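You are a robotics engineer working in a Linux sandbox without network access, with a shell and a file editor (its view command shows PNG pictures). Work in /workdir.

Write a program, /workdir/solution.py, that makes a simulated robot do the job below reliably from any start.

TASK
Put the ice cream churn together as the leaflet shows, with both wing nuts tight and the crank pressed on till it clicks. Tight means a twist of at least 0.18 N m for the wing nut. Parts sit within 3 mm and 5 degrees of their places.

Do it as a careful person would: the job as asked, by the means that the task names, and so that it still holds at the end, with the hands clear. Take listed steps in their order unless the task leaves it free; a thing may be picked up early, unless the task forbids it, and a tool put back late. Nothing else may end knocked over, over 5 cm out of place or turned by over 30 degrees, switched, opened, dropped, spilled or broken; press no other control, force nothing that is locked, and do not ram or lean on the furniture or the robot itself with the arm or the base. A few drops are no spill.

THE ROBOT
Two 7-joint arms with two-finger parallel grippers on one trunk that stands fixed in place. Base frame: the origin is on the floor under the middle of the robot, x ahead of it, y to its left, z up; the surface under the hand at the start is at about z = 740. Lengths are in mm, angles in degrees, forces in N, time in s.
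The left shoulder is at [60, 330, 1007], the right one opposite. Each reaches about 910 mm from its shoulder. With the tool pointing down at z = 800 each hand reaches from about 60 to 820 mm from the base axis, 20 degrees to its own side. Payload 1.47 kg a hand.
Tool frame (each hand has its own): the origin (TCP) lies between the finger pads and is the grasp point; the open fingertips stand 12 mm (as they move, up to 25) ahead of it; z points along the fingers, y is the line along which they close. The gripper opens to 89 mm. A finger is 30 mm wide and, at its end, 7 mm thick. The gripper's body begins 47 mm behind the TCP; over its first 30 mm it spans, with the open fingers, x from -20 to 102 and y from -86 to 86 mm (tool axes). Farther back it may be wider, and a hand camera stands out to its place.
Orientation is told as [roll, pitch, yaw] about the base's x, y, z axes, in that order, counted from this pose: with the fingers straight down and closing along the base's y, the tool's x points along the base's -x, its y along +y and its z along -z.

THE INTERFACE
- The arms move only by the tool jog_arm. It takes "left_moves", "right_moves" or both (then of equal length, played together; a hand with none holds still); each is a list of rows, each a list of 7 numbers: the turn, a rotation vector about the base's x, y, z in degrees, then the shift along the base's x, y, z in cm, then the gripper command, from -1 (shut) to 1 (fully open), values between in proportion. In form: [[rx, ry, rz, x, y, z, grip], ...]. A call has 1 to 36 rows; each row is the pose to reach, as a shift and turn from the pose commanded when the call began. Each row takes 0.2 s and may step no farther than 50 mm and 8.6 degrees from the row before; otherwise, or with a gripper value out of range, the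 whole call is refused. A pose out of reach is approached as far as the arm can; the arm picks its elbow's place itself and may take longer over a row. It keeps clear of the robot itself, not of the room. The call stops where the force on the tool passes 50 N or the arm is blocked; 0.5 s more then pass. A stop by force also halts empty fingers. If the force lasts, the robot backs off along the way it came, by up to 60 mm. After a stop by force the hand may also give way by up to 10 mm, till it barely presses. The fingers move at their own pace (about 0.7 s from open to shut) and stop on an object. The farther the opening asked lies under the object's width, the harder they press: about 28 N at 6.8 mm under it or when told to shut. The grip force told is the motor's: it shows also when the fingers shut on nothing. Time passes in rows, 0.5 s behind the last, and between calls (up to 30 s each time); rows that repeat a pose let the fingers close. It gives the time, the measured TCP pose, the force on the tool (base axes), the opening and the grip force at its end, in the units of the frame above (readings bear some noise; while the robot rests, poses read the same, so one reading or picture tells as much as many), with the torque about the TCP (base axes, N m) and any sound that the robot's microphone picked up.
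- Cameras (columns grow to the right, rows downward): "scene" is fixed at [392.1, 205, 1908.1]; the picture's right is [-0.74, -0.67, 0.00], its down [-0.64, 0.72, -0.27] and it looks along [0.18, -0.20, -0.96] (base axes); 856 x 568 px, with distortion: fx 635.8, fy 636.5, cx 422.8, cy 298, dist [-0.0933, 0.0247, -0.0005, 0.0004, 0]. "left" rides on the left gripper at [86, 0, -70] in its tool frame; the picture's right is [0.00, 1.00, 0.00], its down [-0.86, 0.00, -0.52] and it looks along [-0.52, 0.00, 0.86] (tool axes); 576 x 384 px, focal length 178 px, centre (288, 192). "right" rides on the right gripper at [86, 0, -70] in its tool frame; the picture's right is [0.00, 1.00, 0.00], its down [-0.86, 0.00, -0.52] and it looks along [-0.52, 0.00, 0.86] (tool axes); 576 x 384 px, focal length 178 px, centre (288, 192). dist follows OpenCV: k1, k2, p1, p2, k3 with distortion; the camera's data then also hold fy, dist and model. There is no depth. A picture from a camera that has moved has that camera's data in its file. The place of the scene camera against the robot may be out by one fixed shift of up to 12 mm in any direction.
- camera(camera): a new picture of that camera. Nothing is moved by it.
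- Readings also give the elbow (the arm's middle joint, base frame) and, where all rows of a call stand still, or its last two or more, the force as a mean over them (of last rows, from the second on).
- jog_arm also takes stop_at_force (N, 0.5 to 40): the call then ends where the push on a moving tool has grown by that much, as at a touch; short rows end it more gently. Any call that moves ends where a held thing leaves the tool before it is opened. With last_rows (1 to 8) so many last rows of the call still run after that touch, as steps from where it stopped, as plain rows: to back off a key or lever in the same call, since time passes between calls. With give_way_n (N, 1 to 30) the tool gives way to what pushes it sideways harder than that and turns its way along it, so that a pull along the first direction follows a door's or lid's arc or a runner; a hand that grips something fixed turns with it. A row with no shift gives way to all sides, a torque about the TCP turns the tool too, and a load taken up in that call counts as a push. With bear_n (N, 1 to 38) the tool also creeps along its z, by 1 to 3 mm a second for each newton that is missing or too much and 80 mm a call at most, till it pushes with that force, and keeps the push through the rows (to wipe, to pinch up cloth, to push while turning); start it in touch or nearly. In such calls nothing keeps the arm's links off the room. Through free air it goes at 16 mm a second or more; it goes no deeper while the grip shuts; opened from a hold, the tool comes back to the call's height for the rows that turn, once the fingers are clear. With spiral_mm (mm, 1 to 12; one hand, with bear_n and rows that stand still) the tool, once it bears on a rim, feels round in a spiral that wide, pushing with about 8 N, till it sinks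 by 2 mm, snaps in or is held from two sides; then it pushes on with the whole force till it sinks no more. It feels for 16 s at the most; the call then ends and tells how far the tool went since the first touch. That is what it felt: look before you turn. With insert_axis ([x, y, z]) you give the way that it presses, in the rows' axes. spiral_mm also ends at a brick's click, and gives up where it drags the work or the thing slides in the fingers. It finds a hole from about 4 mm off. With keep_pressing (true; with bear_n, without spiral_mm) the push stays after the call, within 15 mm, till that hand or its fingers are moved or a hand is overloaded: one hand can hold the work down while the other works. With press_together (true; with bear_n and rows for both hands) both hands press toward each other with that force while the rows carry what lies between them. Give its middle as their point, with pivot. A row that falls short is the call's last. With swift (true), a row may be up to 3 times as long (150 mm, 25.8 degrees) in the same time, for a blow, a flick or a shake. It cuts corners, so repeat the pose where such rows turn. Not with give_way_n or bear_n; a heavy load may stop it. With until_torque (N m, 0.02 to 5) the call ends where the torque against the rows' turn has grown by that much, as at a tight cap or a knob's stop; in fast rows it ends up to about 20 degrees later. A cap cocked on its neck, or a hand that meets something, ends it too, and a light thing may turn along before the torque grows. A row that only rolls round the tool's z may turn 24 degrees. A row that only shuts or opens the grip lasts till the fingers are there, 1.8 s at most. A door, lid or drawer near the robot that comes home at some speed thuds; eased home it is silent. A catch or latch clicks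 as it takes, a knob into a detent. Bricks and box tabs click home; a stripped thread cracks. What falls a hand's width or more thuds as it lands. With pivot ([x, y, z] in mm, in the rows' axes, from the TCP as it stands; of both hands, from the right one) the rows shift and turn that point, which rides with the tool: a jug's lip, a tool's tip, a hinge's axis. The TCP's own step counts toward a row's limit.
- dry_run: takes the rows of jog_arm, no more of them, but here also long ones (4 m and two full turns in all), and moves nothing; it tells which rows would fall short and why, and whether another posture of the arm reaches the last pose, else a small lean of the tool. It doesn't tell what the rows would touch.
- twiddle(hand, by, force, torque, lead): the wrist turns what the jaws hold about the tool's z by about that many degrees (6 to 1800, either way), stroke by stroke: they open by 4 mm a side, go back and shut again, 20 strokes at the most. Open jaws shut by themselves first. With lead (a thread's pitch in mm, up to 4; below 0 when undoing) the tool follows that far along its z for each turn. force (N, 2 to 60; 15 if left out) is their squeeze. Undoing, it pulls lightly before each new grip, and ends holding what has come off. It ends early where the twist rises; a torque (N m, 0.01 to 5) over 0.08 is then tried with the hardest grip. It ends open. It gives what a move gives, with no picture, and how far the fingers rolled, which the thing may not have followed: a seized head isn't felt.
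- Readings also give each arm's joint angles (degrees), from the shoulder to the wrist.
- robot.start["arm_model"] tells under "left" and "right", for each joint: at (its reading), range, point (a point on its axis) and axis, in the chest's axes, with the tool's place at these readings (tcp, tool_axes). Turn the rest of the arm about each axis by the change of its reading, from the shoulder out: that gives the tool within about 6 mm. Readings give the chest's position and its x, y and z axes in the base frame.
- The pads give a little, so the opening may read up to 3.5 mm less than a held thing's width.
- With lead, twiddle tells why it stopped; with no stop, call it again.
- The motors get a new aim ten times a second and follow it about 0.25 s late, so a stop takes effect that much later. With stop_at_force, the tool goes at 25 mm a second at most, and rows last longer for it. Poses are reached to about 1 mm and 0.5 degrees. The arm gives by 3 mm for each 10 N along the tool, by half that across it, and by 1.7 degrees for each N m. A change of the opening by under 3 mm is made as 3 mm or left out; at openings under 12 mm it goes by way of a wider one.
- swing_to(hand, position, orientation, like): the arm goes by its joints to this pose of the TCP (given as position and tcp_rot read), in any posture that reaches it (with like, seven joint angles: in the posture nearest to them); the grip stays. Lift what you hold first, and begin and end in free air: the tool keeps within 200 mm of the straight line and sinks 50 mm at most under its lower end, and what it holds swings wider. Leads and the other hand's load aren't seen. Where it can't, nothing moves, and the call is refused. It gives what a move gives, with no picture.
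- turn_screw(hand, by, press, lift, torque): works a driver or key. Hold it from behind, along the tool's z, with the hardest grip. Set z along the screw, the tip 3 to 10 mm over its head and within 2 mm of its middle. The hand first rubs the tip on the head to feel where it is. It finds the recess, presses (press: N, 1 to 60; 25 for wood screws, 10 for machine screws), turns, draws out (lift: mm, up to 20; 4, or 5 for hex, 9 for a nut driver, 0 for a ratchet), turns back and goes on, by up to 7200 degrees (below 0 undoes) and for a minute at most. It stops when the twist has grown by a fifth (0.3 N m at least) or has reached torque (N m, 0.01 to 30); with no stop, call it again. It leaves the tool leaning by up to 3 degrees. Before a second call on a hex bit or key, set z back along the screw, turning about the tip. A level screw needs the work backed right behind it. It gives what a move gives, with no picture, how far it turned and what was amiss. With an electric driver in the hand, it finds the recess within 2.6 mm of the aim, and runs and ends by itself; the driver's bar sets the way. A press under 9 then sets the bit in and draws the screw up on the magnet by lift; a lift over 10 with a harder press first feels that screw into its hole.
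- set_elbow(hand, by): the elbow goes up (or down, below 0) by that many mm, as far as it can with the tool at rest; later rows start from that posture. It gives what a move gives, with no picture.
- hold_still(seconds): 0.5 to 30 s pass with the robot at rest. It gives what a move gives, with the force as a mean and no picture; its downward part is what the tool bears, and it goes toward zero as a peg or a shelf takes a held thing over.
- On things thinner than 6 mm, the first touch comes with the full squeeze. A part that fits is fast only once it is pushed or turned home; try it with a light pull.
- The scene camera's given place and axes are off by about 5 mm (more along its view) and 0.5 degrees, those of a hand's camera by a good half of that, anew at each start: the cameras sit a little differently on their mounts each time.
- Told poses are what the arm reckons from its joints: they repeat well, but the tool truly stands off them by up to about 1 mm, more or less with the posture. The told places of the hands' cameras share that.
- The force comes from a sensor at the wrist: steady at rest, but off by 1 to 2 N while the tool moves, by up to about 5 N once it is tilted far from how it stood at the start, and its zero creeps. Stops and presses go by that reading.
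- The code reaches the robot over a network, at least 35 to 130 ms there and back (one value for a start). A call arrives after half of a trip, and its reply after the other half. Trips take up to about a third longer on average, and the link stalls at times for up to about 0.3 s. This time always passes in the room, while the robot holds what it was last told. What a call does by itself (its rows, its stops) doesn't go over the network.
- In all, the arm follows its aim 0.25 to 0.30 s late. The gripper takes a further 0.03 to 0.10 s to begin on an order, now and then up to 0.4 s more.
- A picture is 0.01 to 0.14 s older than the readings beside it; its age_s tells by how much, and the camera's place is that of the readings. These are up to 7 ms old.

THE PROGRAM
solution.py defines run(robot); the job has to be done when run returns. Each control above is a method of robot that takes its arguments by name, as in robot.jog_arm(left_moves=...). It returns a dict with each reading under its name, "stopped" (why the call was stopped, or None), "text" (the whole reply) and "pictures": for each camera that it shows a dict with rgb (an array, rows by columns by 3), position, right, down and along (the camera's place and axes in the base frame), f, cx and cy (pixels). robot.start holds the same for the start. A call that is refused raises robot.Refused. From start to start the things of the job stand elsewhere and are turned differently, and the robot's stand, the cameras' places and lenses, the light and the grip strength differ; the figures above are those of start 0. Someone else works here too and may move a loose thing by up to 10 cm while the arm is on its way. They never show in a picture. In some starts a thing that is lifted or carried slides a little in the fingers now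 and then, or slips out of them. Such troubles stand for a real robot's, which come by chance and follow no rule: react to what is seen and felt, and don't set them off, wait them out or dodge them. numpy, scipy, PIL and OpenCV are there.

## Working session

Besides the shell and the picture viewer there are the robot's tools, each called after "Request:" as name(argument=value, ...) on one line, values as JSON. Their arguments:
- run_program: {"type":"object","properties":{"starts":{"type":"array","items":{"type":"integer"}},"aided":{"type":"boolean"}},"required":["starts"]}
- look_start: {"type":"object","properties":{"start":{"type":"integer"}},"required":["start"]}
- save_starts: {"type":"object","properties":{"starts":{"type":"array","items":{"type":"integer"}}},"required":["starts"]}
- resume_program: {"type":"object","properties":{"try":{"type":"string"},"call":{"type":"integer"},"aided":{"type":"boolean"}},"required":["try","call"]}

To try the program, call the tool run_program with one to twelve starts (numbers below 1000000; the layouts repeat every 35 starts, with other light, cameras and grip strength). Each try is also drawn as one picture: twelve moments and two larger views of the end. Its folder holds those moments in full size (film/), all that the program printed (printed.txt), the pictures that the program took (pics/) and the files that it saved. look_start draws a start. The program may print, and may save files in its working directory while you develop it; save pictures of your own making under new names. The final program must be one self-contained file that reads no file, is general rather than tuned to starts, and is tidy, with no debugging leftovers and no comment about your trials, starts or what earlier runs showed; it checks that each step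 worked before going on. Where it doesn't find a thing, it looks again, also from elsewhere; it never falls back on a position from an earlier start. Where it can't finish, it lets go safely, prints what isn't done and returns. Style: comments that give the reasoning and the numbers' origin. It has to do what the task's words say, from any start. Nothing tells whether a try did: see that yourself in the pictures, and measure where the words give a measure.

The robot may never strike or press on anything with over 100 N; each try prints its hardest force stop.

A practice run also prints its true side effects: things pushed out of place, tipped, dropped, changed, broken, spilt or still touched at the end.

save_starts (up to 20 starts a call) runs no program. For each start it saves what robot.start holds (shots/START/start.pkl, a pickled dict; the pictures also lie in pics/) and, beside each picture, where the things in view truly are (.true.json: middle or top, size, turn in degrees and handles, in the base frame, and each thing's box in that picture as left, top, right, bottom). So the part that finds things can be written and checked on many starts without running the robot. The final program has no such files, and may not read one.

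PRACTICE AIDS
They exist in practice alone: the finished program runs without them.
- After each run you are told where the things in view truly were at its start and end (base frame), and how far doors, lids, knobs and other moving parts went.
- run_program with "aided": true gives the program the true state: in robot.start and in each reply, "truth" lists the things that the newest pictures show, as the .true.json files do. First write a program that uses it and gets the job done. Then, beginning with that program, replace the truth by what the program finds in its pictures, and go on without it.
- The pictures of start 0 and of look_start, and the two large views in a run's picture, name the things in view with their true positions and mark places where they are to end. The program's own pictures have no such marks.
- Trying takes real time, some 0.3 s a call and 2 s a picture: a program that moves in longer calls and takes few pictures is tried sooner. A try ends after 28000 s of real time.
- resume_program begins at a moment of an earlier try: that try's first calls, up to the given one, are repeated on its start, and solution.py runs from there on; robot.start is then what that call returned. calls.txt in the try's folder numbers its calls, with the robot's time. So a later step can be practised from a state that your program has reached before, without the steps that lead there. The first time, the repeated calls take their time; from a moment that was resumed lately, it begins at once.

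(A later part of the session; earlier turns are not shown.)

```bash
cd /workdir; cat src/60_plan.py
```

```text
# ---------------------------------------------------------------- planning a pick and a put

# A part is turned up by tilting the hand between pick and put. pick and put are poses of the tool,
# hold is the part's pose in the tool frame, and target its pose after the move.
Move = collections.namedtuple("Move", "cost arm pinch pick hold put target mounts")
EASY, HARD = 11, 40                 # limits of its cost; a move in the open costs 2 to 6


def opening_for(pinch):
    return min(pinch.width + pinch.gape, 89)


def crowding(heights, opening, poses):
    """For tool poses: 0 with the widest margin round the hand, more with less, infinite with none."""
    fingers, rest = hand_skin(opening)
    kept = (heights_under(heights, poses, np.vstack([fingers, rest])) < 0).all(1).sum(1)
    # The fingertips may come right down to the table, the rest of the hand only near it.
    for skin, least in ((fingers, 0.3), (rest, 5)):
        kept[(poses[:, 2, :3] @ skin.T).min(1) + poses[:, 2, 3] < TABLE + least] = 0
    return np.array([np.inf, 2.0, 1.0, 0.3, 0.0])[kept]


def squared(hold, pinch):
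    """A part's pose in the tool frame, once the fingers have centred it and set it square."""
    centre, axis = apply(hold, pinch.centre), hold[:3, 2]
    turn = np.cross(axis, unit(axis * ((0, 1, 0) if pinch.line == Z else (1, 0, 1))))
    return nudge((0, -centre[1], 0), unit(turn) * np.degrees(np.arcsin(min(length(turn), 1))), centre) @ hold


def comes_round(part, T, pinch, tool):
    """Whether the open hand can come straight down to the tool pose, and close, without touching the part."""
    hold = inverse(tool) @ T
    fingers, rest = hand_skin(opening_for(pinch))
    closing = fingers + (0, 0, tip_ahead(pinch.width) - tip_ahead(opening_for(pinch)))
    points = apply(tool, np.vstack([fingers, closing, rest]))
    points = apply(inverse(T), np.vstack([points + lift * UP for lift in (0, 15, 40)]))
    # A finger that met the part anywhere but at the pinch would turn it in the grip.
    points = np.vstack([points, apply(inverse(squared(hold, pinch)), hand_skin(pinch.width + 5)[0])])
    points = points[length(points - part.shape.middle) < part.shape.radius + 2]
    return len(points) == 0 or part.shape.depth(points).max() < -1.2


def picks(part, T, pinch, arm):
    """Ways to take a pinch: their costs and their stances."""
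    if pinch.line:
        across = T[:3, :3] @ pinch.line
        slope = round(np.degrees(np.arcsin(min(abs(across[2]), 0.65))))
        azimuths, rolls = azimuth(across) + np.array([-90, 90]), (0, slope, -slope) if slope > 10 else (0,)
    elif 8 < lean(T) < 172:
        # Round something that lies on its side, the hand may roll to reach farther.
        azimuths, rolls = azimuth(T[:3, 2]) + np.array([0, 180]), (0, 18, -18, 36, -36) if abs(T[2, 2]) < 0.2 else (0,)
    else:
        azimuths, rolls = arm.outward(T[:3, 3]) + np.arange(-180, 180, 15), (0,)
    # The pinch lies depth behind the fingertips, and beside the pads' middle.
    tilts = np.arange(-min(pinch.tilt, 35), pinch.tilt + 1, 5)
    az, tilt, roll, beside, depth = (a.ravel() for a in np.meshgrid(
        azimuths, tilts, rolls, (0, 3, -3, 7, -7, 10, -10), (13, 10, 7, 4)))
    turns, centre = attitude(az, tilt, roll), apply(T, pinch.centre)
    x_up, y_up, z_up = turns[:, 2].T
    corner = 14.8 * np.abs(x_up) + (opening_for(pinch) / 2 + 7.5) * np.abs(y_up)
    to_table = (centre[2] - TABLE - 0.6 - corner - beside * x_up) / -z_up
    keep = (to_table > 2) & ((depth <= to_table) | (depth == 13)) & (np.abs(beside) <= 3 + np.abs(tilt) / 3)
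    depth = np.minimum(depth, to_table)
    contact = np.c_[beside, np.zeros(len(az)), tip_ahead(pinch.width) - depth]
    stances = np.c_[centre - np.einsum("nij,nj->ni", turns, contact), az, tilt, roll]
    # The camera looks best at a slight tilt; a shallow pinch is a weak one.
    # If the pinch's line slants, its lower end is reached that much less.
    slant = length(np.cross(turns[..., 1], across)) if pinch.line else 0
    cost = (pinch.cost + np.abs(tilt - 5) / 60 + np.abs(roll) / 20 + (beside / 12) ** 2
            + 14 / np.maximum(depth - slant * pinch.width / 2 + 1.5, 0.5)
            + np.maximum(*(arm.strain(poses_of(stances + (0, 0, rise, 0, 0, 0))) for rise in (0, 50))))
    keep &= np.isfinite(cost) & (slant < 0.45)
    return cost[keep], stances[keep]


def raising(T, slant, az):
    """The least turn that brings a part's axis to a slant. One that is upside down nods towards az."""
    forward = np.stack([np.cos(np.radians(az)), np.sin(np.radians(az)), 0 * az], -1)
    way = forward if lean(T) > 172 else T[:3, 2] + 0 * forward
    return Rotation.from_rotvec(unit(np.cross(way, UP)) * (lean(T) - slant), degrees=True).as_matrix()


class Planner:
    """Finds the next pick and put for a part, at a cost under the limit."""

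    def __init__(self, room, arms, part, limit):
        self.part, self.arms, self.limit = part, arms, limit
        self.seat = room.pail.pose @ part.seat
        self.heights = room.heights(but=part)
        self.spots = room.free_spots(part)
        self.rise = room.rise(part)
        self.hindrances = {}

    def next_move(self):
        """Mount the part or turn it up; where that is hard, first lay it where it is easier."""
        T = self.part.pose
        best = self.progress(T)
        cost = best.cost if best else np.inf
        if cost < 8 or not self.aside():
            return best
        # It is easiest to take with its top pointing away from the robot.
        carries = [self.best(T, None, target[None]) for target in self.lying(T, self.spots, (0, 45, -45, 90, -90))]
        carries = sorted(filter(None, carries), key=lambda move: move.cost)[:20]
        chains = ((carry, self.progress(carry.target)) for carry in carries)
        for carry, then in itertools.islice((chain for chain in chains if chain[1]), 6):
            if carry.cost + then.cost + 1 < cost:
                best, cost = carry, carry.cost + then.cost + 1
        return best

    def aside(self):
        """Lay the part on a free spot, resting as it does now."""
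        return self.best(self.part.pose, None, self.lying(self.part.pose, self.spots, range(0, 360, 45)))

    def lying(self, T, spots, yaws):
        """Poses of the part on those spots, resting as it does now, and with its top at those headings."""
        now = azimuth(T[:3, 2 if 12 < lean(T) < 168 else 0])
        return np.array([self.part.resting(spin(z=yaw - now) @ T[:3, :3], spot) for spot in spots for yaw in yaws])

    def progress(self, T):
        move = self.best(T, 0, None)
        if not move and lean(T) > 20:
            move = self.best(T, 0, self.spots)
        if not move and lean(T) > 100:
            # Onto its side first. The lid cannot be trusted to stand on its rim: it goes past that.
            move = self.best(T, 80 if self.part.shape is LID else 90, self.spots)
        return move

    def best(self, T, slant, places):
        """The cheapest move that leaves the part's axis at that slant (None: as it is).

        places: None for its seat, spots on the table, or with no slant given the very poses.
        """
        mounts, best = places is None, Move(self.limit, *[None] * 7)
        # Only a nut, which sits high and at the churn's side, is put on with the hand near level.
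        steepest = 72 if not mounts else 91 if self.part.shape is NUT else 36
        for arm, pinch in itertools.product(self.arms, self.part.pinches):
            if not (pinch.mounts if mounts else len(places)):
                continue
            costs, stances = picks(self.part, T, pinch, arm)
            if slant is not None and len(costs):
                turns = raising(T, slant, stances[:, 3]) @ attitude(*stances[:, 3:].T)
                _, tilt, roll = angles_of(turns).T
                costs[(tilt < -36) | (tilt > steepest) | (np.abs(roll) > 42)] = np.inf
            puts = collections.Counter()
            for k in np.argsort(costs):
                if costs[k] >= best.cost:
                    break
                # Picks that differ by a few mm fare alike: a handful of each attitude will do.
                angles = tuple(stances[k, 3:])
                cost = np.inf if puts[angles] > 5 else costs[k] + self.hindrance(T, pinch, stances[k])
                if cost >= best.cost:
                    continue
                puts[angles] += 1
                pick = poses_of(stances[k:k + 1])[0]
                hold = inverse(pick) @ T
                if slant is None:
                    targets = places
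                else:
                    hold = squared(hold, pinch)
                    held = pick @ hold
                    targets = self.targets(raising(held, slant, stances[k, 3]) @ held[:3, :3], places)
                more, target = self.best_put(arm, pinch, targets, hold, mounts)
                if cost + more < best.cost:
                    best = Move(cost + more, arm, pinch, pick, hold, target @ inverse(hold), target, mounts)
        return best if best.arm else None

    def hindrance(self, T, pinch, stance):
        """What a pick costs for the things round the hand, the part itself among them."""
        key = (T.tobytes(), pinch, stance.tobytes())
        if key not in self.hindrances:
            pick = poses_of(stance[None])
            cost = crowding(self.heights, opening_for(pinch), pick)[0]
            self.hindrances[key] = cost if cost < np.inf and comes_round(self.part, T, pinch, pick[0]) else np.inf
        return self.hindrances[key]

    def targets(self, turn, spots):
        """Poses of the part in that attitude, at all the headings that will do."""
        if spots is not None:
            here = self.part.resting(turn, np.zeros(2))
            here = [pose(spin(z=yaw)) @ here for yaw in range(0, 360, 20)]
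            return np.array([shifted(T, (*spot, 0)) for spot in spots for T in here])
        period = self.part.period if self.part.period and self.part.shape is not NUT else 15
        return np.array([self.seat @ pose(spin(z=yaw)) for yaw in range(0, 360, period)])

    def best_put(self, arm, pinch, targets, hold, mounts):
        tools = targets @ inverse(hold)
        raised = tools.copy()
        raised[:, 2, 3] += self.rise if mounts else 50
        cost = np.maximum(arm.strain(tools), arm.strain(raised))
        if not mounts:
            # Better spots come first. A part left near its final heading needs less winding afterwards.
            cost += np.linspace(0, 0.8, len(cost))
            cost += np.abs(wrap(azimuth(targets[:, :3, 0]) - azimuth(self.seat[:3, 0]), self.part.period or 1)) / 80
        k = np.argsort(cost)[:30]
        k = k[np.isfinite(cost[k])]
        if not len(k):
            return np.inf, None
        cost = cost[k] + np.maximum(*(crowding(self.heights, opening, tools[k])
                                      for opening in (pinch.width, opening_for(pinch))))
        return cost.min(), targets[k[cost.argmin()]]
```

```bash
cd /workdir; cat src/70_job.py
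```

```text
# ---------------------------------------------------------------- the job

# Places of the TCP (x, y to the hand's own side, z, azimuth) from which the work top is surveyed.
# The second set looks from other sides, and behind the pail.
STATIONS = [[(330, 280, 1000, 0), (520, 110, 1000, 0), (690, 270, 1000, 0)],
            [(400, 40, 980, -40), (450, 480, 980, 30), (680, 400, 1000, 20), (720, 170, 1020, -70)]]
TIGHT = 0.27                # N m: half as much again as is asked, for the sensor's noise


class Job:
    def __init__(self, robot):
        self.robot, self.room = robot, Room()
        self.arms = [Arm(robot, side) for side in ("left", "right")]
        self.drawn = np.zeros(3)                # how far the robot has slid the pail

    # ------------------------------------------------------------ moving about

    def router(self, arm):
        return Router(self.room, arm, arm.opening, arm.part, arm.hold)

    def travel(self, arm, goal, then=()):
        """Go to a pose round and over whatever stands between, in a posture that suits the poses to come."""
        if goal is not arm.home:
            self.make_room(arm)
        router = self.router(arm)
        for _ in range(3):
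            if arm.play(router.way(goal, after=then)):
                return
            router.shunned.append(arm.stance(arm.aim))
        arm.failed.append(goal)
        raise Setback("the arm fell short")

    def park(self, arm):
        if arm.parked:
            return
        try:
            self.travel(arm, arm.home)
        except Setback:
            if arm.part:
                raise
            # With a joint at its limit, all straight ways may fail. A swing may sink by 50 mm.
            arm.go(shifted(arm.aim, max(arm.home[2, 3] - arm.aim[2, 3], 0) * UP))
        arm.unwind()
        if not arm.parked:
            raise Setback("the arm cannot get back")

    def make_room(self, arm):
        self.park(self.arms[arm is self.arms[0]])

    def clear_of_things(self, arm, T):
        return shifted(T, self.router(arm).lifts(T[None])[0] * UP)

    # ------------------------------------------------------------ looking

    def look_at(self, place, height, way=90):
        """Two pictures of a place, from either side along a way: from straight above, too little shows."""
        arm = self.arms[int(place[1] < 0)]
        az, views = arm.outward(place), []
        for aside in (-80 * arm.sign, 80 * arm.sign):
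            spot = place - 70 * heading(az) - aside * heading(az + way)
            goal = self.clear_of_things(arm, pose(attitude(az, 20), (*spot[:2], height)))
            while not np.isfinite(arm.strain(goal)):
                goal = shifted(goal, 15 * unit((500, 250 * arm.sign, 1000) - goal[:3, 3]))
            self.travel(arm, goal)
            views.append(arm.picture())
        self.room.follow(views)
        return views

    def survey(self, stations, move):
        """Pictures of the whole work top: a list for each hand."""
        groups = []
        for arm in self.arms:
            groups.append([])
            for x, y, z, az in stations:
                move(arm, pose(attitude(az * arm.sign, 20), (x, y * arm.sign, z)))
                groups[-1].append(arm.picture())
            move(arm, arm.home)
        return groups

    def first_look(self):
        """Find all the things, and from them where the cameras sit."""
        room = self.room
        for arm in self.arms:
            arm.go(arm.home)                    # the hands start high above everything
            arm.unwind()
        groups = self.survey(STATIONS[0], Arm.go)
        for arm, views in zip(self.arms, groups):
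            calibrate([views], [], (14, 10, 6, 4, 2, 1.5))
            arm.table_colour = table_colour(views)
            for view in views:
                view.table_colour = arm.table_colour
        views = groups[0] + groups[1]
        room.map_table(views)
        # Large things first, so that bits of them are not taken for small ones.
        for thing in sorted(room.things, key=lambda thing: -thing.shape.radius):
            room.find(thing, views, rests=thing.rests[:1])
        calibrate(groups, [thing for thing in room.things if thing.seen], (4, 3, 2, 1.5))
        for arm, views in zip(self.arms, groups):
            arm.mount = views[0].mount
        right, left = (part for part in room.parts if part.shape is NUT)
        if right.seen and left.seen and right.middle[1] > left.middle[1]:
            right.pose, left.pose = left.pose, right.pose

    def look_for(self, thing):
        """Search round the place where a thing was last, then ever wider."""
        room, views = self.room, []
        if thing.pose is not None or thing.handled:
            place = (room.pail if thing.pose is None else thing).middle
            for way in (90, 0):
                views += self.look_at(place, 1000, way)
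                if self.find_at_seat(thing, views, place, proof(thing)) or room.find(thing, views, place, 250):
                    return
            if thing.handled and room.find_askew(thing, views, place):
                return
        views = []
        for stations in STATIONS:
            views += sum(self.survey(stations, self.travel), [])
            room.map_table(views)
            if room.find(thing, views) or room.find(thing, views, everywhere=True):
                return
            thing.misses += 1

    def find_at_seat(self, part, views, place, least):
        """Whether a part that was let go of or lost at a place has come to rest in its seat."""
        room = self.room
        seat = room.pail.pose @ part.seat
        if not part.handled or length(place[:2] - room.pail.pose[:2, 3]) > 150:
            return False
        last = 0 if part.pose is None else azimuth((inverse(seat) @ part.pose)[:3, 0])
        guesses = [seat @ pose(spin(z=last + yaw)) for yaw in range(0, part.period or 1, 22)]
        if not room.find_off_table(part, views, guesses, least):
            return False
        # The seats centre the parts: one that is not home is off by far more than is allowed.
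        # Once the crank has clicked, it stays as it is.
        part.seen = room.misfit(part, part.pose) < 1.5 or part.fast
        if part.seen and (part.shape is not CRANK or part.fast):
            room.join(part, part.pose)
        return part.seen

    def recover(self, part):
        """Look for the pail, the part, and any other thing that is no longer where it was."""
        for thing in self.room.things:
            needed = thing in (part, self.room.pail)
            if not thing.seen and (needed or thing.pose is not None):
                self.look_for(thing)
                if not thing.seen:
                    thing.pose = thing.pose if thing is self.room.pail else None
                    if needed:
                        raise Impasse(f"the {thing.name} is not to be seen")

    def locate(self, part):
        """Make sure of where the part is, and of where the things round it are."""
        self.recover(part)
        for _ in range(3):
            if part.mounted:
                return
            views = self.look_at(part.middle, 940)
            there = part.seen
            if there and part.on_table:
                # From near by, the attitudes that it can rest in are told apart.
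                self.room.find(part, views, part.middle, 12)
            self.recover(part)
            if there:
                return
        raise Setback("a closer look does not bear out the find")

    def check_hold(self, arm, view):
        """Measure how the part sits in the fingers, as it may have slid; False if it cannot be made out."""
        shape, axes = arm.part.shape, view.tool[:3, :3]
        T, between = view.tool @ arm.hold, apply(view.tool, (0, 0, 12))
        # The pads leave it free to shift in their plane, and to turn about their normal or its own axis.
        sagged = [(sag, 0 * UP) for sag in (0, 4, 8, 13)]
        swung = itertools.product((0, 8), np.kron([[6], [-6], [14], [-14], [25], [-25]], [axes[:, 1], T[:3, 2]]))
        found = []
        for slides in (sagged, swung):
            for sag, turn in slides:
                guess = fit(shape, nudge(-sag * UP, turn, between) @ T, [view], [3, 0.7, 3, 1, 4, 1.5], axes,
                            (8, 5, 3, 2, 1.5), about=between)
                found.append((agreement(shape, guess, view)[0] - sag / 200 - length(turn) / 150, guess))
            mark, best = max(found, key=lambda f: f[0])
            if mark > SURE:
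                break
        arm.part.pose = best if mark > FAIR - 0.05 else T
        arm.hold = inverse(view.tool) @ arm.part.pose
        return mark > FAIR - 0.05

    # ------------------------------------------------------------ taking and putting

    def above(self, part, move):
        """The tool's pose over the pick, with the fingertips well above the part."""
        tips = apply(move.pick, hand_skin(opening_for(move.pinch))[0])[:, 2].min()
        return shifted(move.pick, max(30, apply(part.pose, part.shape.corners)[:, 2].max() + 12 - tips) * UP)

    def plan(self, part, choose, limit):
        """The move that a planner chooses, after a rehearsal of all its ways; None if there is none."""
        room = self.room
        for _ in range(8):
            move = choose(Planner(room, self.arms, part, limit))
            if not move:
                return None
            arm = move.arm
            self.make_room(arm)
            # What the arm cannot do counts against the next plan.
            with contextlib.suppress(Setback):
                rows = Router(room, arm, opening_for(move.pinch)).way(self.above(part, move), after=[move.pick])
                loaded = Router(room, arm, move.pinch.width, part, move.hold)
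                lifted = shifted(move.pick, self.lift(part, loaded, move.pick) * UP)
                rise = room.rise(part) if move.mounts else 30
                loaded.way(shifted(move.put, rise * UP), [*rows, move.pick, lifted], [move.put])
                return move
            self.park(arm)
        return None

    @staticmethod
    def lift(part, router, tool):
        """How far a part is lifted straight up: off the table, or right out of what it lies in."""
        return 40 if part.on_table else max(router.lifts(tool[None])[0], 40)

    def hover(self, part, move):
        """Look at the part from over the pick. Returns the pick as corrected; None if it no longer suits."""
        arm, planned = move.arm, part.pose
        arm.open(opening_for(move.pinch))
        self.travel(arm, self.above(part, move), [move.pick])
        part.seen = self.room.confirm(part, [arm.picture()]) is not False
        if not part.seen:
            raise Setback("it has been moved")
        centre = apply(planned, move.pinch.centre)
        shift, turn = apply(part.pose, move.pinch.centre) - centre, turn_of(part.pose[:3, :3] @ planned[:3, :3].T)
        if not part.period:
            turn = np.degrees(np.cross(planned[:3, 2], part.pose[:3, 2]))
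        return nudge(shift, turn[2] * UP, centre) @ move.pick if max(length(shift), length(turn[:2])) < 7 else None

    def take(self, part, arm, pinch, pick):
        arm.go(pose(pick[:3, :3], (*pick[:2, 3], arm.aim[2, 3])))
        part.handled = True
        # Where the tips must get right down to the table, they feel for it and rise to their height.
        closed, opened = (apply(pick, hand_skin(w)[0])[:, 2].min() - TABLE for w in (pinch.width, opening_for(pinch)))
        if closed < 2:
            arm.feel(shifted(pick, -(opened + 2.5) * UP), 4, step=2)
            arm.go(shifted(arm.pose, opened * UP))
        else:
            arm.feel(pick, 6)
        if abs(arm.pose[2, 3] - pick[2, 3]) > 3:
            arm.failed.append(pick)
            raise Setback("the fingers came down on something")
        arm.open(0)
        # The pads give by up to 3.5 mm.
        if not max(pinch.width - pinch.slack - 5, 1.5) < arm.opening < pinch.width + 3:
            arm.failed.append(pick)
            raise Setback("the fingers did not close on it")
        arm.part, arm.hold, arm.held_width = part, squared(inverse(arm.pose) @ part.pose, pinch), arm.opening
        lifted = shifted(arm.aim, self.lift(part, self.router(arm), arm.aim) * UP)
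        if part.on_table:
            arm.go(lifted)
        elif arm.feel(lifted, 12):
            # A crank that fell on its shaft may have clicked home unheard.
            part.fast = part.shape is CRANK
            self.release(arm)
            part.seen = False
            raise Setback("it does not come free")

    def release(self, arm):
        """Open the fingers and draw them back."""
        part, arm.part = arm.part, None
        if part:
            part.pose, part.seen = arm.pose @ arm.hold, True
        arm.open(max(arm.opening, arm.held_width) + 18)
        arm.held_width = 0
        arm.go(shifted(arm.aim, 45 * unit(UP - arm.aim[:3, 2])))

    def set_down(self, arm, target):
        """Put the held part on the table."""
        self.travel(arm, shifted(target, 30 * UP) @ inverse(arm.hold), [target @ inverse(arm.hold)])
        self.check_hold(arm, arm.picture())
        put = target @ inverse(arm.hold)
        if apply(put, hand_skin(round(arm.opening))[1])[:, 2].min() < TABLE + 3:
            put = shifted(arm.aim, -30 * UP)                        # no room to make up for a slide
        arm.go(shifted(put, 15 * UP))
        arm.feel(shifted(put, -5 * UP), 3, step=2)
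        self.release(arm)

    def line_up(self, arm, seat, height):
        """Bring the held part to that height over its seat, by what its camera shows of both."""
        room, view = self.room, arm.picture()
        if not self.check_hold(arm, view):
            raise Setback("it has slid in the fingers")
        if room.confirm(room.pail, [view]) is False and not room.find(room.pail, [view], room.pail.middle, 130):
            room.pail.seen = False
            raise Setback("the pail has been moved")
        goal = shifted(room.pail.pose @ seat, height * UP) @ inverse(arm.hold)
        arm.go(pose(goal[:3, :3], (*goal[:2, 3], max(goal[2, 3], arm.aim[2, 3]))))
        arm.go(goal)

    def insert(self, arm, target):
        """Lower the held part into its seat; if it misses, try again, and then a little to each side."""
        room, part = self.room, arm.part
        seat, put = inverse(room.pail.pose) @ target, target @ inverse(arm.hold)
        self.travel(arm, shifted(put, room.rise(part) * UP), [put])
        self.line_up(arm, seat, part.entry + 10)
        for offset in [(0, 0, 0)] * 2 + [r * heading(a + 30 * r) for r in (1.5, 3) for a in range(0, 360, 90)]:
            self.line_up(arm, shifted(seat, offset), part.entry + 5)
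            home = room.pail.pose @ shifted(seat, offset) @ inverse(arm.hold)
            if {NUT: self.set_on_stud, CRANK: self.set_on_shaft}.get(part.shape, self.push_in)(arm, home):
                return
            arm.go(shifted(arm.aim, (home[2, 3] + part.entry + 10 - arm.aim[2, 3]) * UP))
        raise Setback("it does not go in")

    @staticmethod
    def set_on_stud(arm, home):
        """Touch the stud with the nut; True if a light pull shows that the thread has caught it."""
        arm.feel(shifted(home, -4 * UP), 2.5, step=2)           # more would push it through the fingers
        return arm.feel(shifted(arm.aim, 5 * UP), 4, step=1)

    def push_in(self, arm, home):
        """Lower the part till it bears; True if its depth shows that it is in.

        A miss leaves it 8 mm up or more. The dasher's height in the fingers is hard to see, but a miss
        leaves that one on the can's rim.
        """
        doubt = 15 if arm.part.shape is DASHER else 0
        arm.feel(shifted(home, -4 * UP), 7, step=2 if arm.part.entry < 20 else 4)
        if arm.pose[2, 3] - home[2, 3] > 2 + doubt:
            self.work_in(arm, shifted(home, -5 * UP))
        return arm.pose[2, 3] - home[2, 3] < 4.5 + doubt

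    def set_on_shaft(self, arm, home):
        """Lower the crank to just short of its catch, and set its heading there; True if it is on."""
        short = shifted(home, 4 * UP)
        aimed = azimuth((home @ arm.hold)[:3, 0])
        if arm.feel(short, 7, step=2) and arm.pose[2, 3] - short[2, 3] > 2.5:
            self.work_in(arm, short)
        if arm.pose[2, 3] - short[2, 3] > 2.5:
            return False
        # Its round hub turns easily in the fingers, and after the click its heading is fixed.
        for _ in range(3):
            self.check_hold(arm, arm.picture())
            off = wrap(aimed - azimuth(arm.part.pose[:3, 0]))
            if abs(off) < 1.2:
                break
            arm.go(nudge(0, off * UP, arm.part.pose[:3, 3]) @ arm.aim)
        return True

    @staticmethod
    def work_in(arm, goal):
        """Push on while twisting to and fro: that frees a part that has caught on a chamfer."""
        twist = 0.5 if arm.part.shape is BRIDGE else 4
        start, foot = arm.aim, apply(arm.aim, arm.hold[:3, 3])
        depth = min(start[2, 3] - goal[2, 3], 16)
        if not arm.jog([nudge(-depth * k / 24 * UP, (0, 0, twist * np.sin(k * np.pi / 2)), foot) @ start
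                        for k in range(1, 25)], stop_at_force=15):
            arm.feel(goal, 7)
        arm.jog([pose(start[:3, :3], arm.pose[:3, 3])])

    @staticmethod
    def press_home(arm):
        """Press the crank harder and harder until it clicks."""
        crank = arm.part
        try:
            for force in (15, 24, 32, 40):
                if not arm.clicked:
                    arm.feel(shifted(arm.aim, -(0.3 * force + 5) * UP), force, step=0.7)
        finally:
            crank.fast = arm.clicked
        arm.jog([arm.pose])
        if not crank.fast:
            raise Setback("it did not click")

    def advance(self, part):
        """One step towards mounting the part: an easy move or room for one; failing that, a hard one."""
        self.locate(part)
        for limit in (EASY, HARD):
            if (part.mounted or self.carry(part, Planner.next_move, limit)
                    or self.make_way(part, lambda: Planner(self.room, self.arms, part, limit).next_move())):
                return
        raise Impasse("there is no way to reach it")

    def carry(self, part, choose, limit):
        """One pick and put; False if the planner has none."""
        for _ in range(3):
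            move = self.plan(part, choose, limit)
            if not move:
                return False
            pick = self.hover(part, move)
            if pick is not None:
                self.take(part, move.arm, move.pinch, pick)
                self.put(part, move)
                return True
        raise Setback("it keeps moving")

    def put(self, part, move):
        arm, origin = move.arm, part.pose if part.on_table else None
        try:
            if move.mounts:
                arm.clicked = False
                self.insert(arm, move.target)
                if part.shape is CRANK:
                    self.press_home(arm)
                self.release(arm)
                # It was felt to go in, so the picture need only bear that out.
                part.seen = self.find_at_seat(part, [arm.picture()], part.middle, FAIR)
            else:
                self.set_down(arm, move.target)
        except Setback:
            if arm.part:
                arm.failed.append(move.put)
                self.put_back(arm, origin, move.target[:3, :3])
            raise
        if angles_of(move.put)[1] > 45:
            self.park(arm)

    def put_back(self, arm, origin, turn):
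        """Set down a part that could not be put as planned: where it came from, or on any free spot."""
        part = arm.part
        if not self.room.pail.seen:
            arm.go(shifted(arm.aim, 60 * UP))
            self.look_for(self.room.pail)
        turn = turn if origin is None else origin[:3, :3]
        targets = [part.resting(turn, spot) for spot in self.room.free_spots(part)]
        for target in targets if origin is None else [origin, *targets]:
            if arm.part:
                with contextlib.suppress(Setback):
                    self.set_down(arm, target)

    # ------------------------------------------------------------ the pail

    def slide_pail(self, shift):
        """Slide the pail over the table by its near wall."""
        pail = self.room.pail
        self.look_at(pail.middle, 1020)
        if not pail.seen:
            raise Setback("the pail has been moved")
        arm = self.arms[int(pail.middle[1] < 0)]
        wall = apply(pail.pose, (0, -(PAIL_RIM + PAIL_MOUTH) / 2, PAIL_HEIGHT - 10))
        pick = pose(attitude(azimuth(pail.pose[:3, 1]) - 90 * arm.sign, 0), wall + tip_ahead(9) * UP)
        arm.open(25)
        self.travel(arm, self.clear_of_things(arm, pick))
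        if arm.feel(pick, 6):
            raise Setback("the fingers came down on something")
        arm.open(0)
        if not 4 < arm.opening < 18:                # the wall is 9 mm thick, curved and slanted
            raise Setback("the fingers did not close on the pail")
        arm.feel(shifted(pick, shift), 20)
        shift = (arm.pose - pick)[:3, 3] * (1, 1, 0)
        self.room.place(pail, shifted(pail.pose, shift))
        self.drawn += shift
        self.release(arm)
        self.look_at(pail.middle, 1020)

    def make_way(self, part, helps):
        """Move a neighbour of the part, or the pail, so that helps() holds; False if neither would do."""
        room, pail = self.room, self.room.pail
        for other in room.parts:
            if (other.seen and not other.mounted and other is not part
                    and length(other.middle - part.middle) < other.shape.radius + 200):
                with room.supposing(other, shifted(other.pose, -2000 * UP)):
                    worth = helps()
                if worth and self.carry(other, Planner.aside, EASY):
                    return True
        near = length((part.middle - pail.middle)[:2]) < 330
        for distance, angle in itertools.product((40, 80, 120), (180, 145, 215, 110, 250, 0) if near else (180,)):
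            shift = distance * heading(angle) - self.drawn
            if length(shift) > 15 and room.pail_may_slide(shift):
                with room.supposing(pail, shifted(pail.pose, shift)):
                    worth = helps()
                if worth:
                    self.slide_pail(shift)
                    return True
        return False

    # ------------------------------------------------------------ the wing nuts

    def tighten(self, nut):
        """Turn a nut down by its wings, half a turn at a time, until it is tight."""
        room = self.room
        self.recover(nut)
        arm = min(self.arms, key=lambda arm: length(nut.middle - arm.shoulder))
        end = arm.outward(nut.middle) - 90

        def on_wings(az, above=0):
            # The fingertips stay 2 mm over the top of the hub.
            return pose(attitude(az, 0), apply(nut.pose, (0, 0, 12 + tip_ahead(4) + above)))

        def wings():
            return end + 10 + (azimuth(nut.pose[:3, 0]) - end - 10) % 180

        def turned(start, az):
            nut.seat = shifted(nut.seat, (az - start) / 360 * UP)               # the thread's pitch is 1 mm
            room.join(nut, pose(spin(z=az)))

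        def in_reach():
            return np.isfinite(arm.strain(on_wings(end, 25)))

        if not in_reach() and self.make_way(nut, in_reach):
            return
        arm.open(44)
        self.travel(arm, on_wings(wings(), 25), [on_wings(wings())])
        if room.confirm(room.pail, [arm.picture()]) is False:
            room.pail.seen = False
            raise Setback("the pail has been moved")
        arm.go(on_wings(wings(), 20))
        if arm.feel(on_wings(wings()), 5):
            raise Setback("the fingers came down on something")
        for _ in range(24):
            start, zero = wings(), arm.reading("moment")[2]
            arm.open(0)
            if not 1.5 < arm.opening < 8:
                raise Setback("the fingers did not close on the wings")
            goal = shifted(on_wings(end), (end - start) / 360 * UP)
            stopped = arm.jog(rows_through([arm.stance(arm.aim, start), arm.stance(goal)]), until_torque=0.1)
            az = end + wrap(angles_of(arm.pose)[0] - end - 90) + 90
            turned(start, az)
            # After a stop, the twist grows by 0.01 N m a degree: go on in small steps.
            for _ in range(15 * stopped):
                az -= 3
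                arm.jog([on_wings(az)] * 2)
                turned(az + 3, az)
                if arm.reading("moment")[2] - zero > TIGHT:
                    nut.fast = True
                    return self.release(arm)
            arm.open(44)
            arm.go(on_wings(wings()))
        raise Setback("it turns without getting tight")

    # ------------------------------------------------------------ the whole

    def work_on(self, part):
        if not part.mounted:
            return self.advance(part)
        try:
            self.tighten(part)
        except Setback:
            part.mounted = part.seen = False            # it has to be looked at anew
            raise

    def persist(self, part, done, step, tries):
        """Repeat a step until it is done; False if the tries run out."""
        while tries > 0 and not done(part):
            tries -= 1
            try:
                step(part)
            except (Setback, self.robot.Refused) as trouble:
                print(f"{part.name}: {trouble}")
                tries -= 4 * isinstance(trouble, Impasse)
                self.hands_clear()
        return done(part)

    def hands_clear(self):
        for arm in self.arms:
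            with contextlib.suppress(Setback, self.robot.Refused):
                if arm.part:
                    arm.feel(shifted(arm.aim, (TABLE - arm.aim[2, 3]) * UP), 4)     # nothing is let go in the air
                if not arm.parked:
                    self.release(arm)
            with contextlib.suppress(Setback, self.robot.Refused):
                self.park(arm)

    def assemble(self):
        self.first_look()
        for part in self.room.parts:
            if not self.persist(part, lambda part: part.done, self.work_on, 20):
                break
        # Things may end 50 mm out of place at most.
        self.persist(self.room.pail, lambda _: length(self.drawn) < 44, lambda _: self.slide_pail(-self.drawn), 3)

    def faults(self):
        """What is not as it should be."""
        crank = self.room.parts[-1]
        faults = [f"the {part.name} is not {'tight' if part.mounted else 'on'}"
                  for part in self.room.parts if not part.done]
        if crank.done and abs(azimuth(crank.seat[:3, 0])) > 5:
            faults.append("the crank does not point as in the leaflet")
        if length(self.drawn) > 50:
            faults.append("the pail is not back in its place")
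        return faults


def run(robot):
    job = Job(robot)
    try:
        job.assemble()
    finally:
        job.hands_clear()
    print("Not done: " + "; ".join(job.faults()) if job.faults() else "The churn is put together.")
```

```bash
cd /workdir; cat t20.py; cat t13.py; cat src/20_models.py
```

```text
# planner on given poses: layout, part index, rest index, x, y, yaw
from t16 import *
def case(a):
    cv2.setNumThreads(1); s,k,ri,x,y,yaw=a
    room,arms=synth(s); p=room.parts[k]
    for q in room.parts[:k]: room.join(q,room.pail.pose@q.seat)
    room.bare|=distance_to(ndimage.binary_fill_holes(room.tops()>0))<=6
    room.place(p,p.resting(spin(z=yaw)@p.rests[ri],np.array([x,y]))); t0=time.time()
    job=Job(R); job.room=room; job.arms=arms; job.park=lambda a:None; ev=[]
    for m in arms: m.aim=m.home; m.wound=0
    def slide(sh): ev.append('slide%s'%sh[:2].round()); room.place(room.pail,shifted(room.pail.pose,sh)); job.drawn+=sh
    def carry(q,choose,lim):
        m=job.plan(q,choose,lim)
        if not m: return False
        ev.append(('' if q is p else q.name+':')+desc(m)); q.pose=m.target
        if m.mounts: room.join(q,m.target)
        return True
    job.slide_pail=slide; job.carry=carry; job.locate=lambda p:None
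    try:
        for _ in range(6):
            if not p.mounted: job.advance(p)
    except Setback as e: ev.append('FAIL')
    return f"{a} {p.name[:6]} {time.time()-t0:.0f}s {'ok' if p.mounted else 'BAD'} "+' ; '.join(ev)
if __name__=='__main__':
    for r in Pool(2).imap_unordered(case,[tuple(map(int,a.split(','))) for a in sys.argv[1:]]): print(r,flush=True)
# planner + router on all layouts (no dry run)
from t10 import *
Arm.reaches=lambda s,p:len(p)
def one(s):
    cv2.setNumThreads(1)
    room,arms=synth(s); out=[]; tot=time.time(); tr=[]
    if room is None: return f'{s} no pail'
    job=Job(R); job.room=room; job.arms=arms; job.park=lambda a:None
    for a in arms: a.aim=a.home; a.wound=0
    for p in room.parts:
        if p.pose is None: out.append('?'+p.name[:5]); continue
        seq=[]; n0=sum(len(a.failed) for a in arms); t0=time.time()
        for k in range(4):
            m=job.plan(p,Planner.next_move,EASY); seq.append(m)
            if not m and k<2:
                room.place(room.pail,shifted(room.pail.pose,(-40,0,0))); continue
            if not m: break
            p.pose=m.target
            if m.mounts: break
        n=sum(len(a.failed) for a in arms)-n0; tr.append(round(time.time()-t0))
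        if n or None in seq or max(m.cost for m in seq)>LIM or len(seq)>(3 if p.name=='crank' else 2 if p.shape is NUT else 1): out.append(f'{p.name[:5]} f{n}: '+' ; '.join(map(desc,seq)))
        room.join(p,room.pail.pose@p.seat)
    return f'{s} {room.pail.pose[:2,3].round()} {tr} '+'\n      '.join(out)
if __name__=='__main__':
    for r in Pool(2).imap(one,[int(a) for a in sys.argv[1:]] or range(35)): print(r,flush=True)


# ---------------------------------------------------------------- the gripper

def tip_ahead(opening):
    """How far the fingertips stand ahead of the TCP: they swing on parallel links of 55 mm."""
    return np.sqrt(55 ** 2 - (opening / 2 - 8.2) ** 2) - 30.7


def finger_solids(opening):
    """Pad, back, and links of each finger in the tool frame, as measured in the pictures."""
    y, z = opening / 2, tip_ahead(opening)

    def across(outline, width):
        return slab(outline, width)[:, [1, 0, 2]]

    finger = [block((-14.8, 14.8), (y, y + 7.5), (z - 33, z)),
              block((-12, 12), (y + 7, y + 11), (z - 40, z - 14)),
              across([(y + 3, z - 33), (y + 11, z - 34), (y + 35, z - 60), (y + 24, z - 69),
                      (y + 3, z - 45)], 24),
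              across([(y + 6, z - 40), (y + 16, z - 39), (y + 20, z - 46), (32, -85), (12, -85)], 36),
              across([(y + 35, z - 59), (y + 20, z - 66), (y / 2 + 64, y / 5 - 85), (y / 2 + 45, -92),
                      (35, -92)], 24)]
    return [solid * (1, side, 1) for side in (1, -1) for solid in finger]


HAND_BODY = [np.vstack([block((-25, 25), (-36, 36), (-47,)), block((-30, 30), (-52, 52), (-75,)),
                        block((-38, 38), (-50, 50), (-150,))]),
             block((-56, -34), (-22, 22), (-115, -68))]                 # the box on its side
HAND_CAMERA = [block((70, 106), (-15, 15), (-92, -54)),
               slab([(30, -128), (30, -112), (80, -78), (88, -90)], 16)]
# The wrist's last bend sits 76 mm beside the tool's axis, on whichever side the arm chooses.
WRIST = lathe([(48, -150), (128, -225), (128, -300)], facets=16)


@functools.lru_cache(None)
def hand_shape(opening):
    """What the hand's own camera sees of it."""
    return Shape([("hand", s) for s in finger_solids(opening) + HAND_BODY[:1]], spacing=30)


@functools.lru_cache(None)
def hand_skin(opening):
    """Points on the fingers, and points on the rest of the hand and wrist, in the tool frame."""
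    def skin(solids, spacing):
        shape = Shape([("hand", s) for s in solids], spacing=spacing)
        points = np.vstack([shape.corners, shape.edge[shape.sharp], shape.face])
        return points[shape.depth(points) < 1]
    return (skin(finger_solids(opening), 9),
            np.vstack([skin(HAND_BODY + HAND_CAMERA, 16), skin([WRIST], 32)]))


# ---------------------------------------------------------------- the parts of the churn
# All sizes were measured in close pictures. A part's origin is the middle of its foot.

STUD_X, STUD_TOP = 97.0, 151.3
PAIL_RIM, PAIL_MOUTH, PAIL_HEIGHT, PAIL_FLOOR = 81.0, 72.2, 125.5, 12.0

PAIL_SOLIDS = ([("wood", lathe([(72, 0), (PAIL_RIM, PAIL_HEIGHT)]))]
               + [("blue", s) for s in around(slab([(77, 137), (112, 137), (112, 125), (77, 88)], 30), 2)]
               + [("steel", s) for s in around(lathe([(3, 137), (3, STUD_TOP)], STUD_X, 16), 2)])
BRIDGE_SOLIDS = [("blue", block((-112, 112), (-16, 16), (0, 8))),
                 ("blue", lathe([(27, 0), (27, 26), (24, 30)])),
                 ("steel", lathe([(5, 30), (5, 42)], facets=16))]
MOUTH = (0, PAIL_HEIGHT, PAIL_MOUTH, 1)

PAIL = Shape(PAIL_SOLIDS, [MOUTH], spacing=3)
BRIDGED_PAIL = Shape(PAIL_SOLIDS + [(m, s + 137 * UP) for m, s in BRIDGE_SOLIDS], [MOUTH], spacing=3)
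PAIL_DEPTHS = Shape([("wood", lathe([(72, 0), (79, 100)]))], spacing=30)    # hides what lies deep in it
CAN = Shape([("steel", lathe([(36, 0), (36, 105)])), ("hollow", lathe([(33.4, 104), (33.4, 105.1)]))])
BLADE = slab([(22, 0), (27, 0), (31, 4), (31, 88), (22, 88)], 6)
DASHER = Shape([("steel", lathe([(6, 0), (6, 136), (4.5, 138)], facets=16))]
               + [("wood", s) for s in around(BLADE, 4)]
               + [("steel", block((-22, 22), (-2, 2), (z - 5, z + 5)) @ spin(z=turn))
                  for z in (11, 45.3, 79.5) for turn in (0, 90)])
DASHER_BLADES = Shape([("wood", s) for s in around(BLADE, 4)], spacing=30)
DASHER_STEM = Shape([("steel", lathe([(6, 92), (6, 136), (4.5, 138)], facets=16))], spacing=1)
LID = Shape([("steel", lathe([(41, 0), (41, 11)])), ("steel", lathe([(14, 11), (14, 25)]))],
            holes=[(0, 25, 6.6, 1), (0, 0, 36.7, -1)])
BRIDGE = Shape(BRIDGE_SOLIDS,
               holes=[(x, z, 3.8, side) for x in (-STUD_X, STUD_X) for z, side in ((8, 1), (0, -1))])
WING = slab([(6, 0.5), (17, 11), (17, 19.3), (14, 22.3), (8.7, 21.3), (5.5, 10)], 4)
NUT = Shape([("brass", s) for s in [lathe([(7, 0), (7, 8.7), (5.7, 10)], facets=24)] + around(WING, 2)],
            holes=[(0, 10, 2.7, 1), (0, 0, 2.7, -1)], spacing=1)
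CRANK = Shape([("steel", lathe([(12, 0), (12, 17.5)], facets=24)),
               ("steel", block((0, 71), (-7.3, 7.3), (0, 4))),
               ("red", lathe([(8.4, 4), (11.3, 12), (12, 36.5), (5.6, 43.3)], 62, 24))],
              holes=[(0, 0, 5.3, -1)], spacing=1.5)


# Where a part can be pinched: the point midway between the pads, the width there, the line that
# the fingers close along (None: any across the part's z), how much less it is liked, whether the
# part can be mounted by it, the hand's greatest tilt, how much farther the fingers may close, and
# how much wider they come down.
Pinch = collections.namedtuple("Pinch", "centre width line cost mounts tilt slack gape",
                               defaults=(None, 0.0, True, 65, 0, 16))
X, Y, Z = (1, 0, 0), (0, 1, 0), (0, 0, 1)


class Part:
    """A part, where it belongs, and where it was last seen.

    period: the turn about its own z after which it looks the same; 0 for a round part.
    rests: the attitudes it can take on the table, the likeliest first, as turns about x, y and z.
    seat: its place in the pail's frame.  entry: how far above that it first meets a close fit.
    """

    def __init__(self, name, shape, period, rests, pinches, seat=(0, 0, 0), entry=0):
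        self.name, self.shape, self.period, self.pinches = name, shape, period, pinches
        self.rests = [spin(x=x) @ spin(y=y) @ spin(z=z) for x, y, z in rests]
        self.seat, self.entry = pose(place=seat), entry
        self.pose = None
        self.seen = False               # whether the pose still holds
        self.misses = 0                 # searches in vain since it was last found
        self.handled = self.mounted = self.fast = False     # fast: screwed tight, or clicked home

    def resting(self, turn, place):
        """The pose with that attitude, on the table, with its middle over a place."""
        T = pose(turn, (*(place[:2] - (turn @ self.shape.middle)[:2]), 0))
        T[2, 3] = TABLE - apply(T, self.shape.corners)[:, 2].min()
        return T

    @property
    def middle(self):
        return apply(self.pose, self.shape.middle)

    @property
    def done(self):
        return self.mounted and (self.fast or self.shape is not NUT)

    @property
    def on_table(self):
        return apply(self.pose, self.shape.corners)[:, 2].min() < TABLE + 4


def make_parts():
    """The pail, then the parts in the leaflet's order. The slanted rests follow from the outlines."""
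    upright, on_side, upside_down = (0, 0, 0), (90, 0, 0), (180, 0, 0)
    nuts = [Part(f"{side} wing nut", NUT, 180,
                 [on_side, (90, 0, 17), (90, 0, -17), (113, 0, 0), upright, upside_down, (0, 47.7, 0)],
                 [Pinch((0, 0, 15), 34, X), Pinch((0, 0, 11), 22, Z, 2, False, 10),
                  # The corner of a tilted pad passes between the wings and holds the hub.
                  Pinch((0, 0, 11), 22, Z, 4, False, 45, 12),
                  # Standing on one wing, it is taken by the other.
                  *(Pinch((wing, 0, 16), 4, Y, 5, False) for wing in (-12, 12))], (x, 0, STUD_TOP), 0)
            for side, x in (("right", STUD_X), ("left", -STUD_X))]
    return [Part("pail", PAIL, 180, [upright], []),
            Part("can", CAN, 0, [upright, on_side, upside_down],
                 [Pinch((0, 0, z), 72, None, cost) for z, cost in ((94, 0), (75, 0.2), (52, 0.4), (20, 0.4))],
                 (0, 0, PAIL_FLOOR), 16),
            Part("dasher", DASHER, 90, [upright, (90, 0, 45)],
                 # Lying, it can also be taken across its two upper blades.
                 [Pinch((0, 0, 124), 12),
                  *(Pinch((14 * x, 14 * y, z), 48, (x, -y, 0), 2, False) for z in (25, 65)
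                    for x, y in itertools.product((-0.707, 0.707), repeat=2))], (0, 0, 15), 102),
            Part("lid", LID, 0, [upright, upside_down, on_side],
                 [Pinch((0, 0, 21), 28), Pinch((0, 0, 5.5), 82, None, 3, False)], (0, 0, 109), 40),
            Part("bridge", BRIDGE, 180, [upright, (90, 0, 5.6), (90, 0, -5.6), (148, -16, 0), (148, 16, 0)],
                 [Pinch((0, 0, 20), 54, X), Pinch((0, 0, 20), 54, None, 1.5), Pinch((0, 0, 8), 54, Y, 2, False),
                  *(Pinch((x, 0, 4), 8, Z, 4, False) for x in (-45, 45)),
                  # Upside down, it is taken by the raised edge of its bar.
                  *(Pinch((x, y, 4), 8, Z, 5, False, 20, gape=50) for x in (-55, 55) for y in (-11, 11))],
                 (0, 0, 137), 16),
            *nuts,
            Part("crank", CRANK, 360, [on_side, upright, (-90, 0, 0), (180, 23, 0)],
                 [Pinch((0, 0, 13), 24, X), Pinch((0, 0, 13), 24, None, 1), Pinch((62, 0, 25), 24, None, 1, False),
                  Pinch((31, 0, 2), 4, Z, 2, False)], (0, 0, 167), 12)]
```

```bash
cd /workdir; export OMP_NUM_THREADS=1; timeout 400 python3 t20.py 29,5,4,809,-155,-54 29,4,4,809,-155,-54; cat t10.py; cat t16.py
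```

```text
(29, 4, 4, 809, -155, -54) right  7s BAD FAIL
(29, 5, 4, 809, -155, -54) left w 7s BAD FAIL
# planner on all layouts, synthetic surroundings
from t8 import *
import json,glob,os
def truth(s):
    T=[]
    for f in glob.glob(f'shots/{s}/**/*.true.json',recursive=True):
        U=json.load(open(f)); U=U if isinstance(U,list) else U.get('things',U)
        for t in U:
            if not any(t['name']==u['name'] and length(np.subtract(t['centre'],u['centre']))<10 for u in T): T.append(t)
    return T
if not os.path.exists('v/bare.npy'):
    room,_=setup(46); np.save('v/bare.npy',~room.surroundings())
BARE=np.load('v/bare.npy')
def synth(s):
    T=truth(s); room=Room(); used=[]; T.sort(key=lambda t:t['centre'][1])
    tin={'wafer tin':(60,560),'toffee tin':(60,-560),'sprinkle crock':(280,-345),'cone tin':(270,-520)}
    if not any(t['name']=='ice cream pail' for t in T):
        for t in T:
            if t['name'] in tin: T.append(dict(name='ice cream pail',centre=[*np.subtract(t['centre'][:2],tin[t['name']]),816],yaw=-90,tilt=0)); break
    if not any(t['name']=='ice cream pail' for t in T):
        t=min([t for t in T if t['name'] not in SHAPES and t['centre'][1]>400],key=lambda t:t['centre'][0],default=None)
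        u=min([t for t in T if t['name'] not in SHAPES and t['centre'][1]<-400],key=lambda t:t['centre'][0],default=None)
        c=np.subtract(t['centre'][:2],(60,560)) if t and t['centre'][0]<800 else np.subtract(u['centre'][:2],(60,-560)) if u and u['centre'][0]<800 else None
        if c is None: return None,None
        T.append(dict(name='ice cream pail',centre=[*c,816],yaw=-90,tilt=0))
    for p in room.things:
        for t in T:
            if SHAPES.get(t['name']) is p.shape and t not in used and p.pose is None: room.place(p,true_pose(t)); used.append(t)
    d=np.rint((room.pail.pose[:2,3]-(605,-100))/CELL).astype(int); room.bare=np.roll(BARE,d,(0,1))
    return room,[Arm(R,s) for s in('left','right')]
def one(s):
    cv2.setNumThreads(1)
    room,arms=synth(s); out=[]; tot=time.time()
    if room is None: return f'{s} no pail'
    for p in room.parts:
        if p.pose is None: out.append('?'+p.name[:5]); continue
        seq=[]
        for k in range(4):
            m=Planner(room,arms,p).next_move(p.pose); seq.append(m)
            if not m and k<2:
                room.place(room.pail,shifted(room.pail.pose,(-40,0,0))); continue
            if not m: break
            p.pose=m.target
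            if m.mounts: break
        if None in seq or max(m.cost for m in seq)>LIM or len(seq)>(3 if p.name=='crank' else 2 if p.shape is NUT else 1): out.append(f'{p.name[:5]}: '+' ; '.join(map(desc,seq)))
        room.join(p,room.pail.pose@p.seat)
    return f'{s} {room.pail.pose[:2,3].round()} {time.time()-tot:.0f}s '+'\n      '.join(out)
LIM=7.5
if __name__=='__main__':
    for r in Pool(2).imap(one,[int(a) for a in sys.argv[1:]] or range(35)): print(r)
# Monte-Carlo: planner on fallen / displaced parts
from t10 import *
Arm.reaches=lambda s,p:len(p)
def one(seed):
    cv2.setNumThreads(1); rg=np.random.default_rng(seed)
    while True:
        s=int(rg.integers(35)); room,arms=synth(s)
        if room is not None and all(p.pose is not None for p in room.parts): break
    k=KS[seed%len(KS)]; p=room.parts[k]
    for q in room.parts[:k]: room.join(q,room.pail.pose@q.seat)
    room.bare|=distance_to(ndimage.binary_fill_holes(room.tops()>0))<=6
    sur=distance_to(room.surroundings()); c0=p.middle[:2]; pc=room.pail.pose[:2,3]
    while True:
        c=c0+rg.normal(0,55,2) if rg.random()<.5 else pc+rg.uniform(80,200)*heading(rg.uniform(0,360))[:2]
        ri=int(rg.integers(len(p.rests))) if rg.random()<.5 else {0:1,1:1,2:0,3:0,4:3,5:3,6:0}[k]
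        T=p.resting(spin(z=rg.uniform(0,360))@p.rests[ri],c); sk=apply(T,p.shape.skin[::5])
        if sur[cell_of(sk)].min()>0 and all(S.depth(apply(inverse(P),sk)).max()<0 for S,P in room.known(p)): break
    room.place(p,T); t0=time.time()
    job=Job(R); job.room=room; job.arms=arms; job.park=lambda a:None; ev=[]
    for a in arms: a.aim=a.home; a.wound=0
    def slide(sh): ev.append('slide%s'%sh[:2].round()); room.place(room.pail,shifted(room.pail.pose,sh)); job.drawn+=sh
    def carry(q,choose,lim):
        m=job.plan(q,choose,lim)
        if not m: return False
        ev.append(('' if q is p else q.name+':')+desc(m)); q.pose=m.target
        if m.mounts: room.join(q,m.target)
        return True
    job.slide_pail=slide; job.carry=carry; job.locate=lambda p:None
    try:
        for _ in range(6):
            if not p.mounted: job.advance(p)
    except Setback as e: ev.append('FAIL')
    return f"{seed} L{s} {p.name[:6]} r{ri} {c.round()} rel{(c-pc).round()} top{azimuth(T[:3,2]):.0f} {time.time()-t0:.0f}s {'ok' if p.mounted else 'BAD'} "+' ; '.join(ev)
KS=[0,1,2,3,4,5,6]
if __name__=='__main__':
    seeds=range(int(sys.argv[2]),int(sys.argv[3])) if sys.argv[1]=='r' else map(int,sys.argv[1:])
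    for r in Pool(2).imap_unordered(one,seeds): print(r,flush=True)
```

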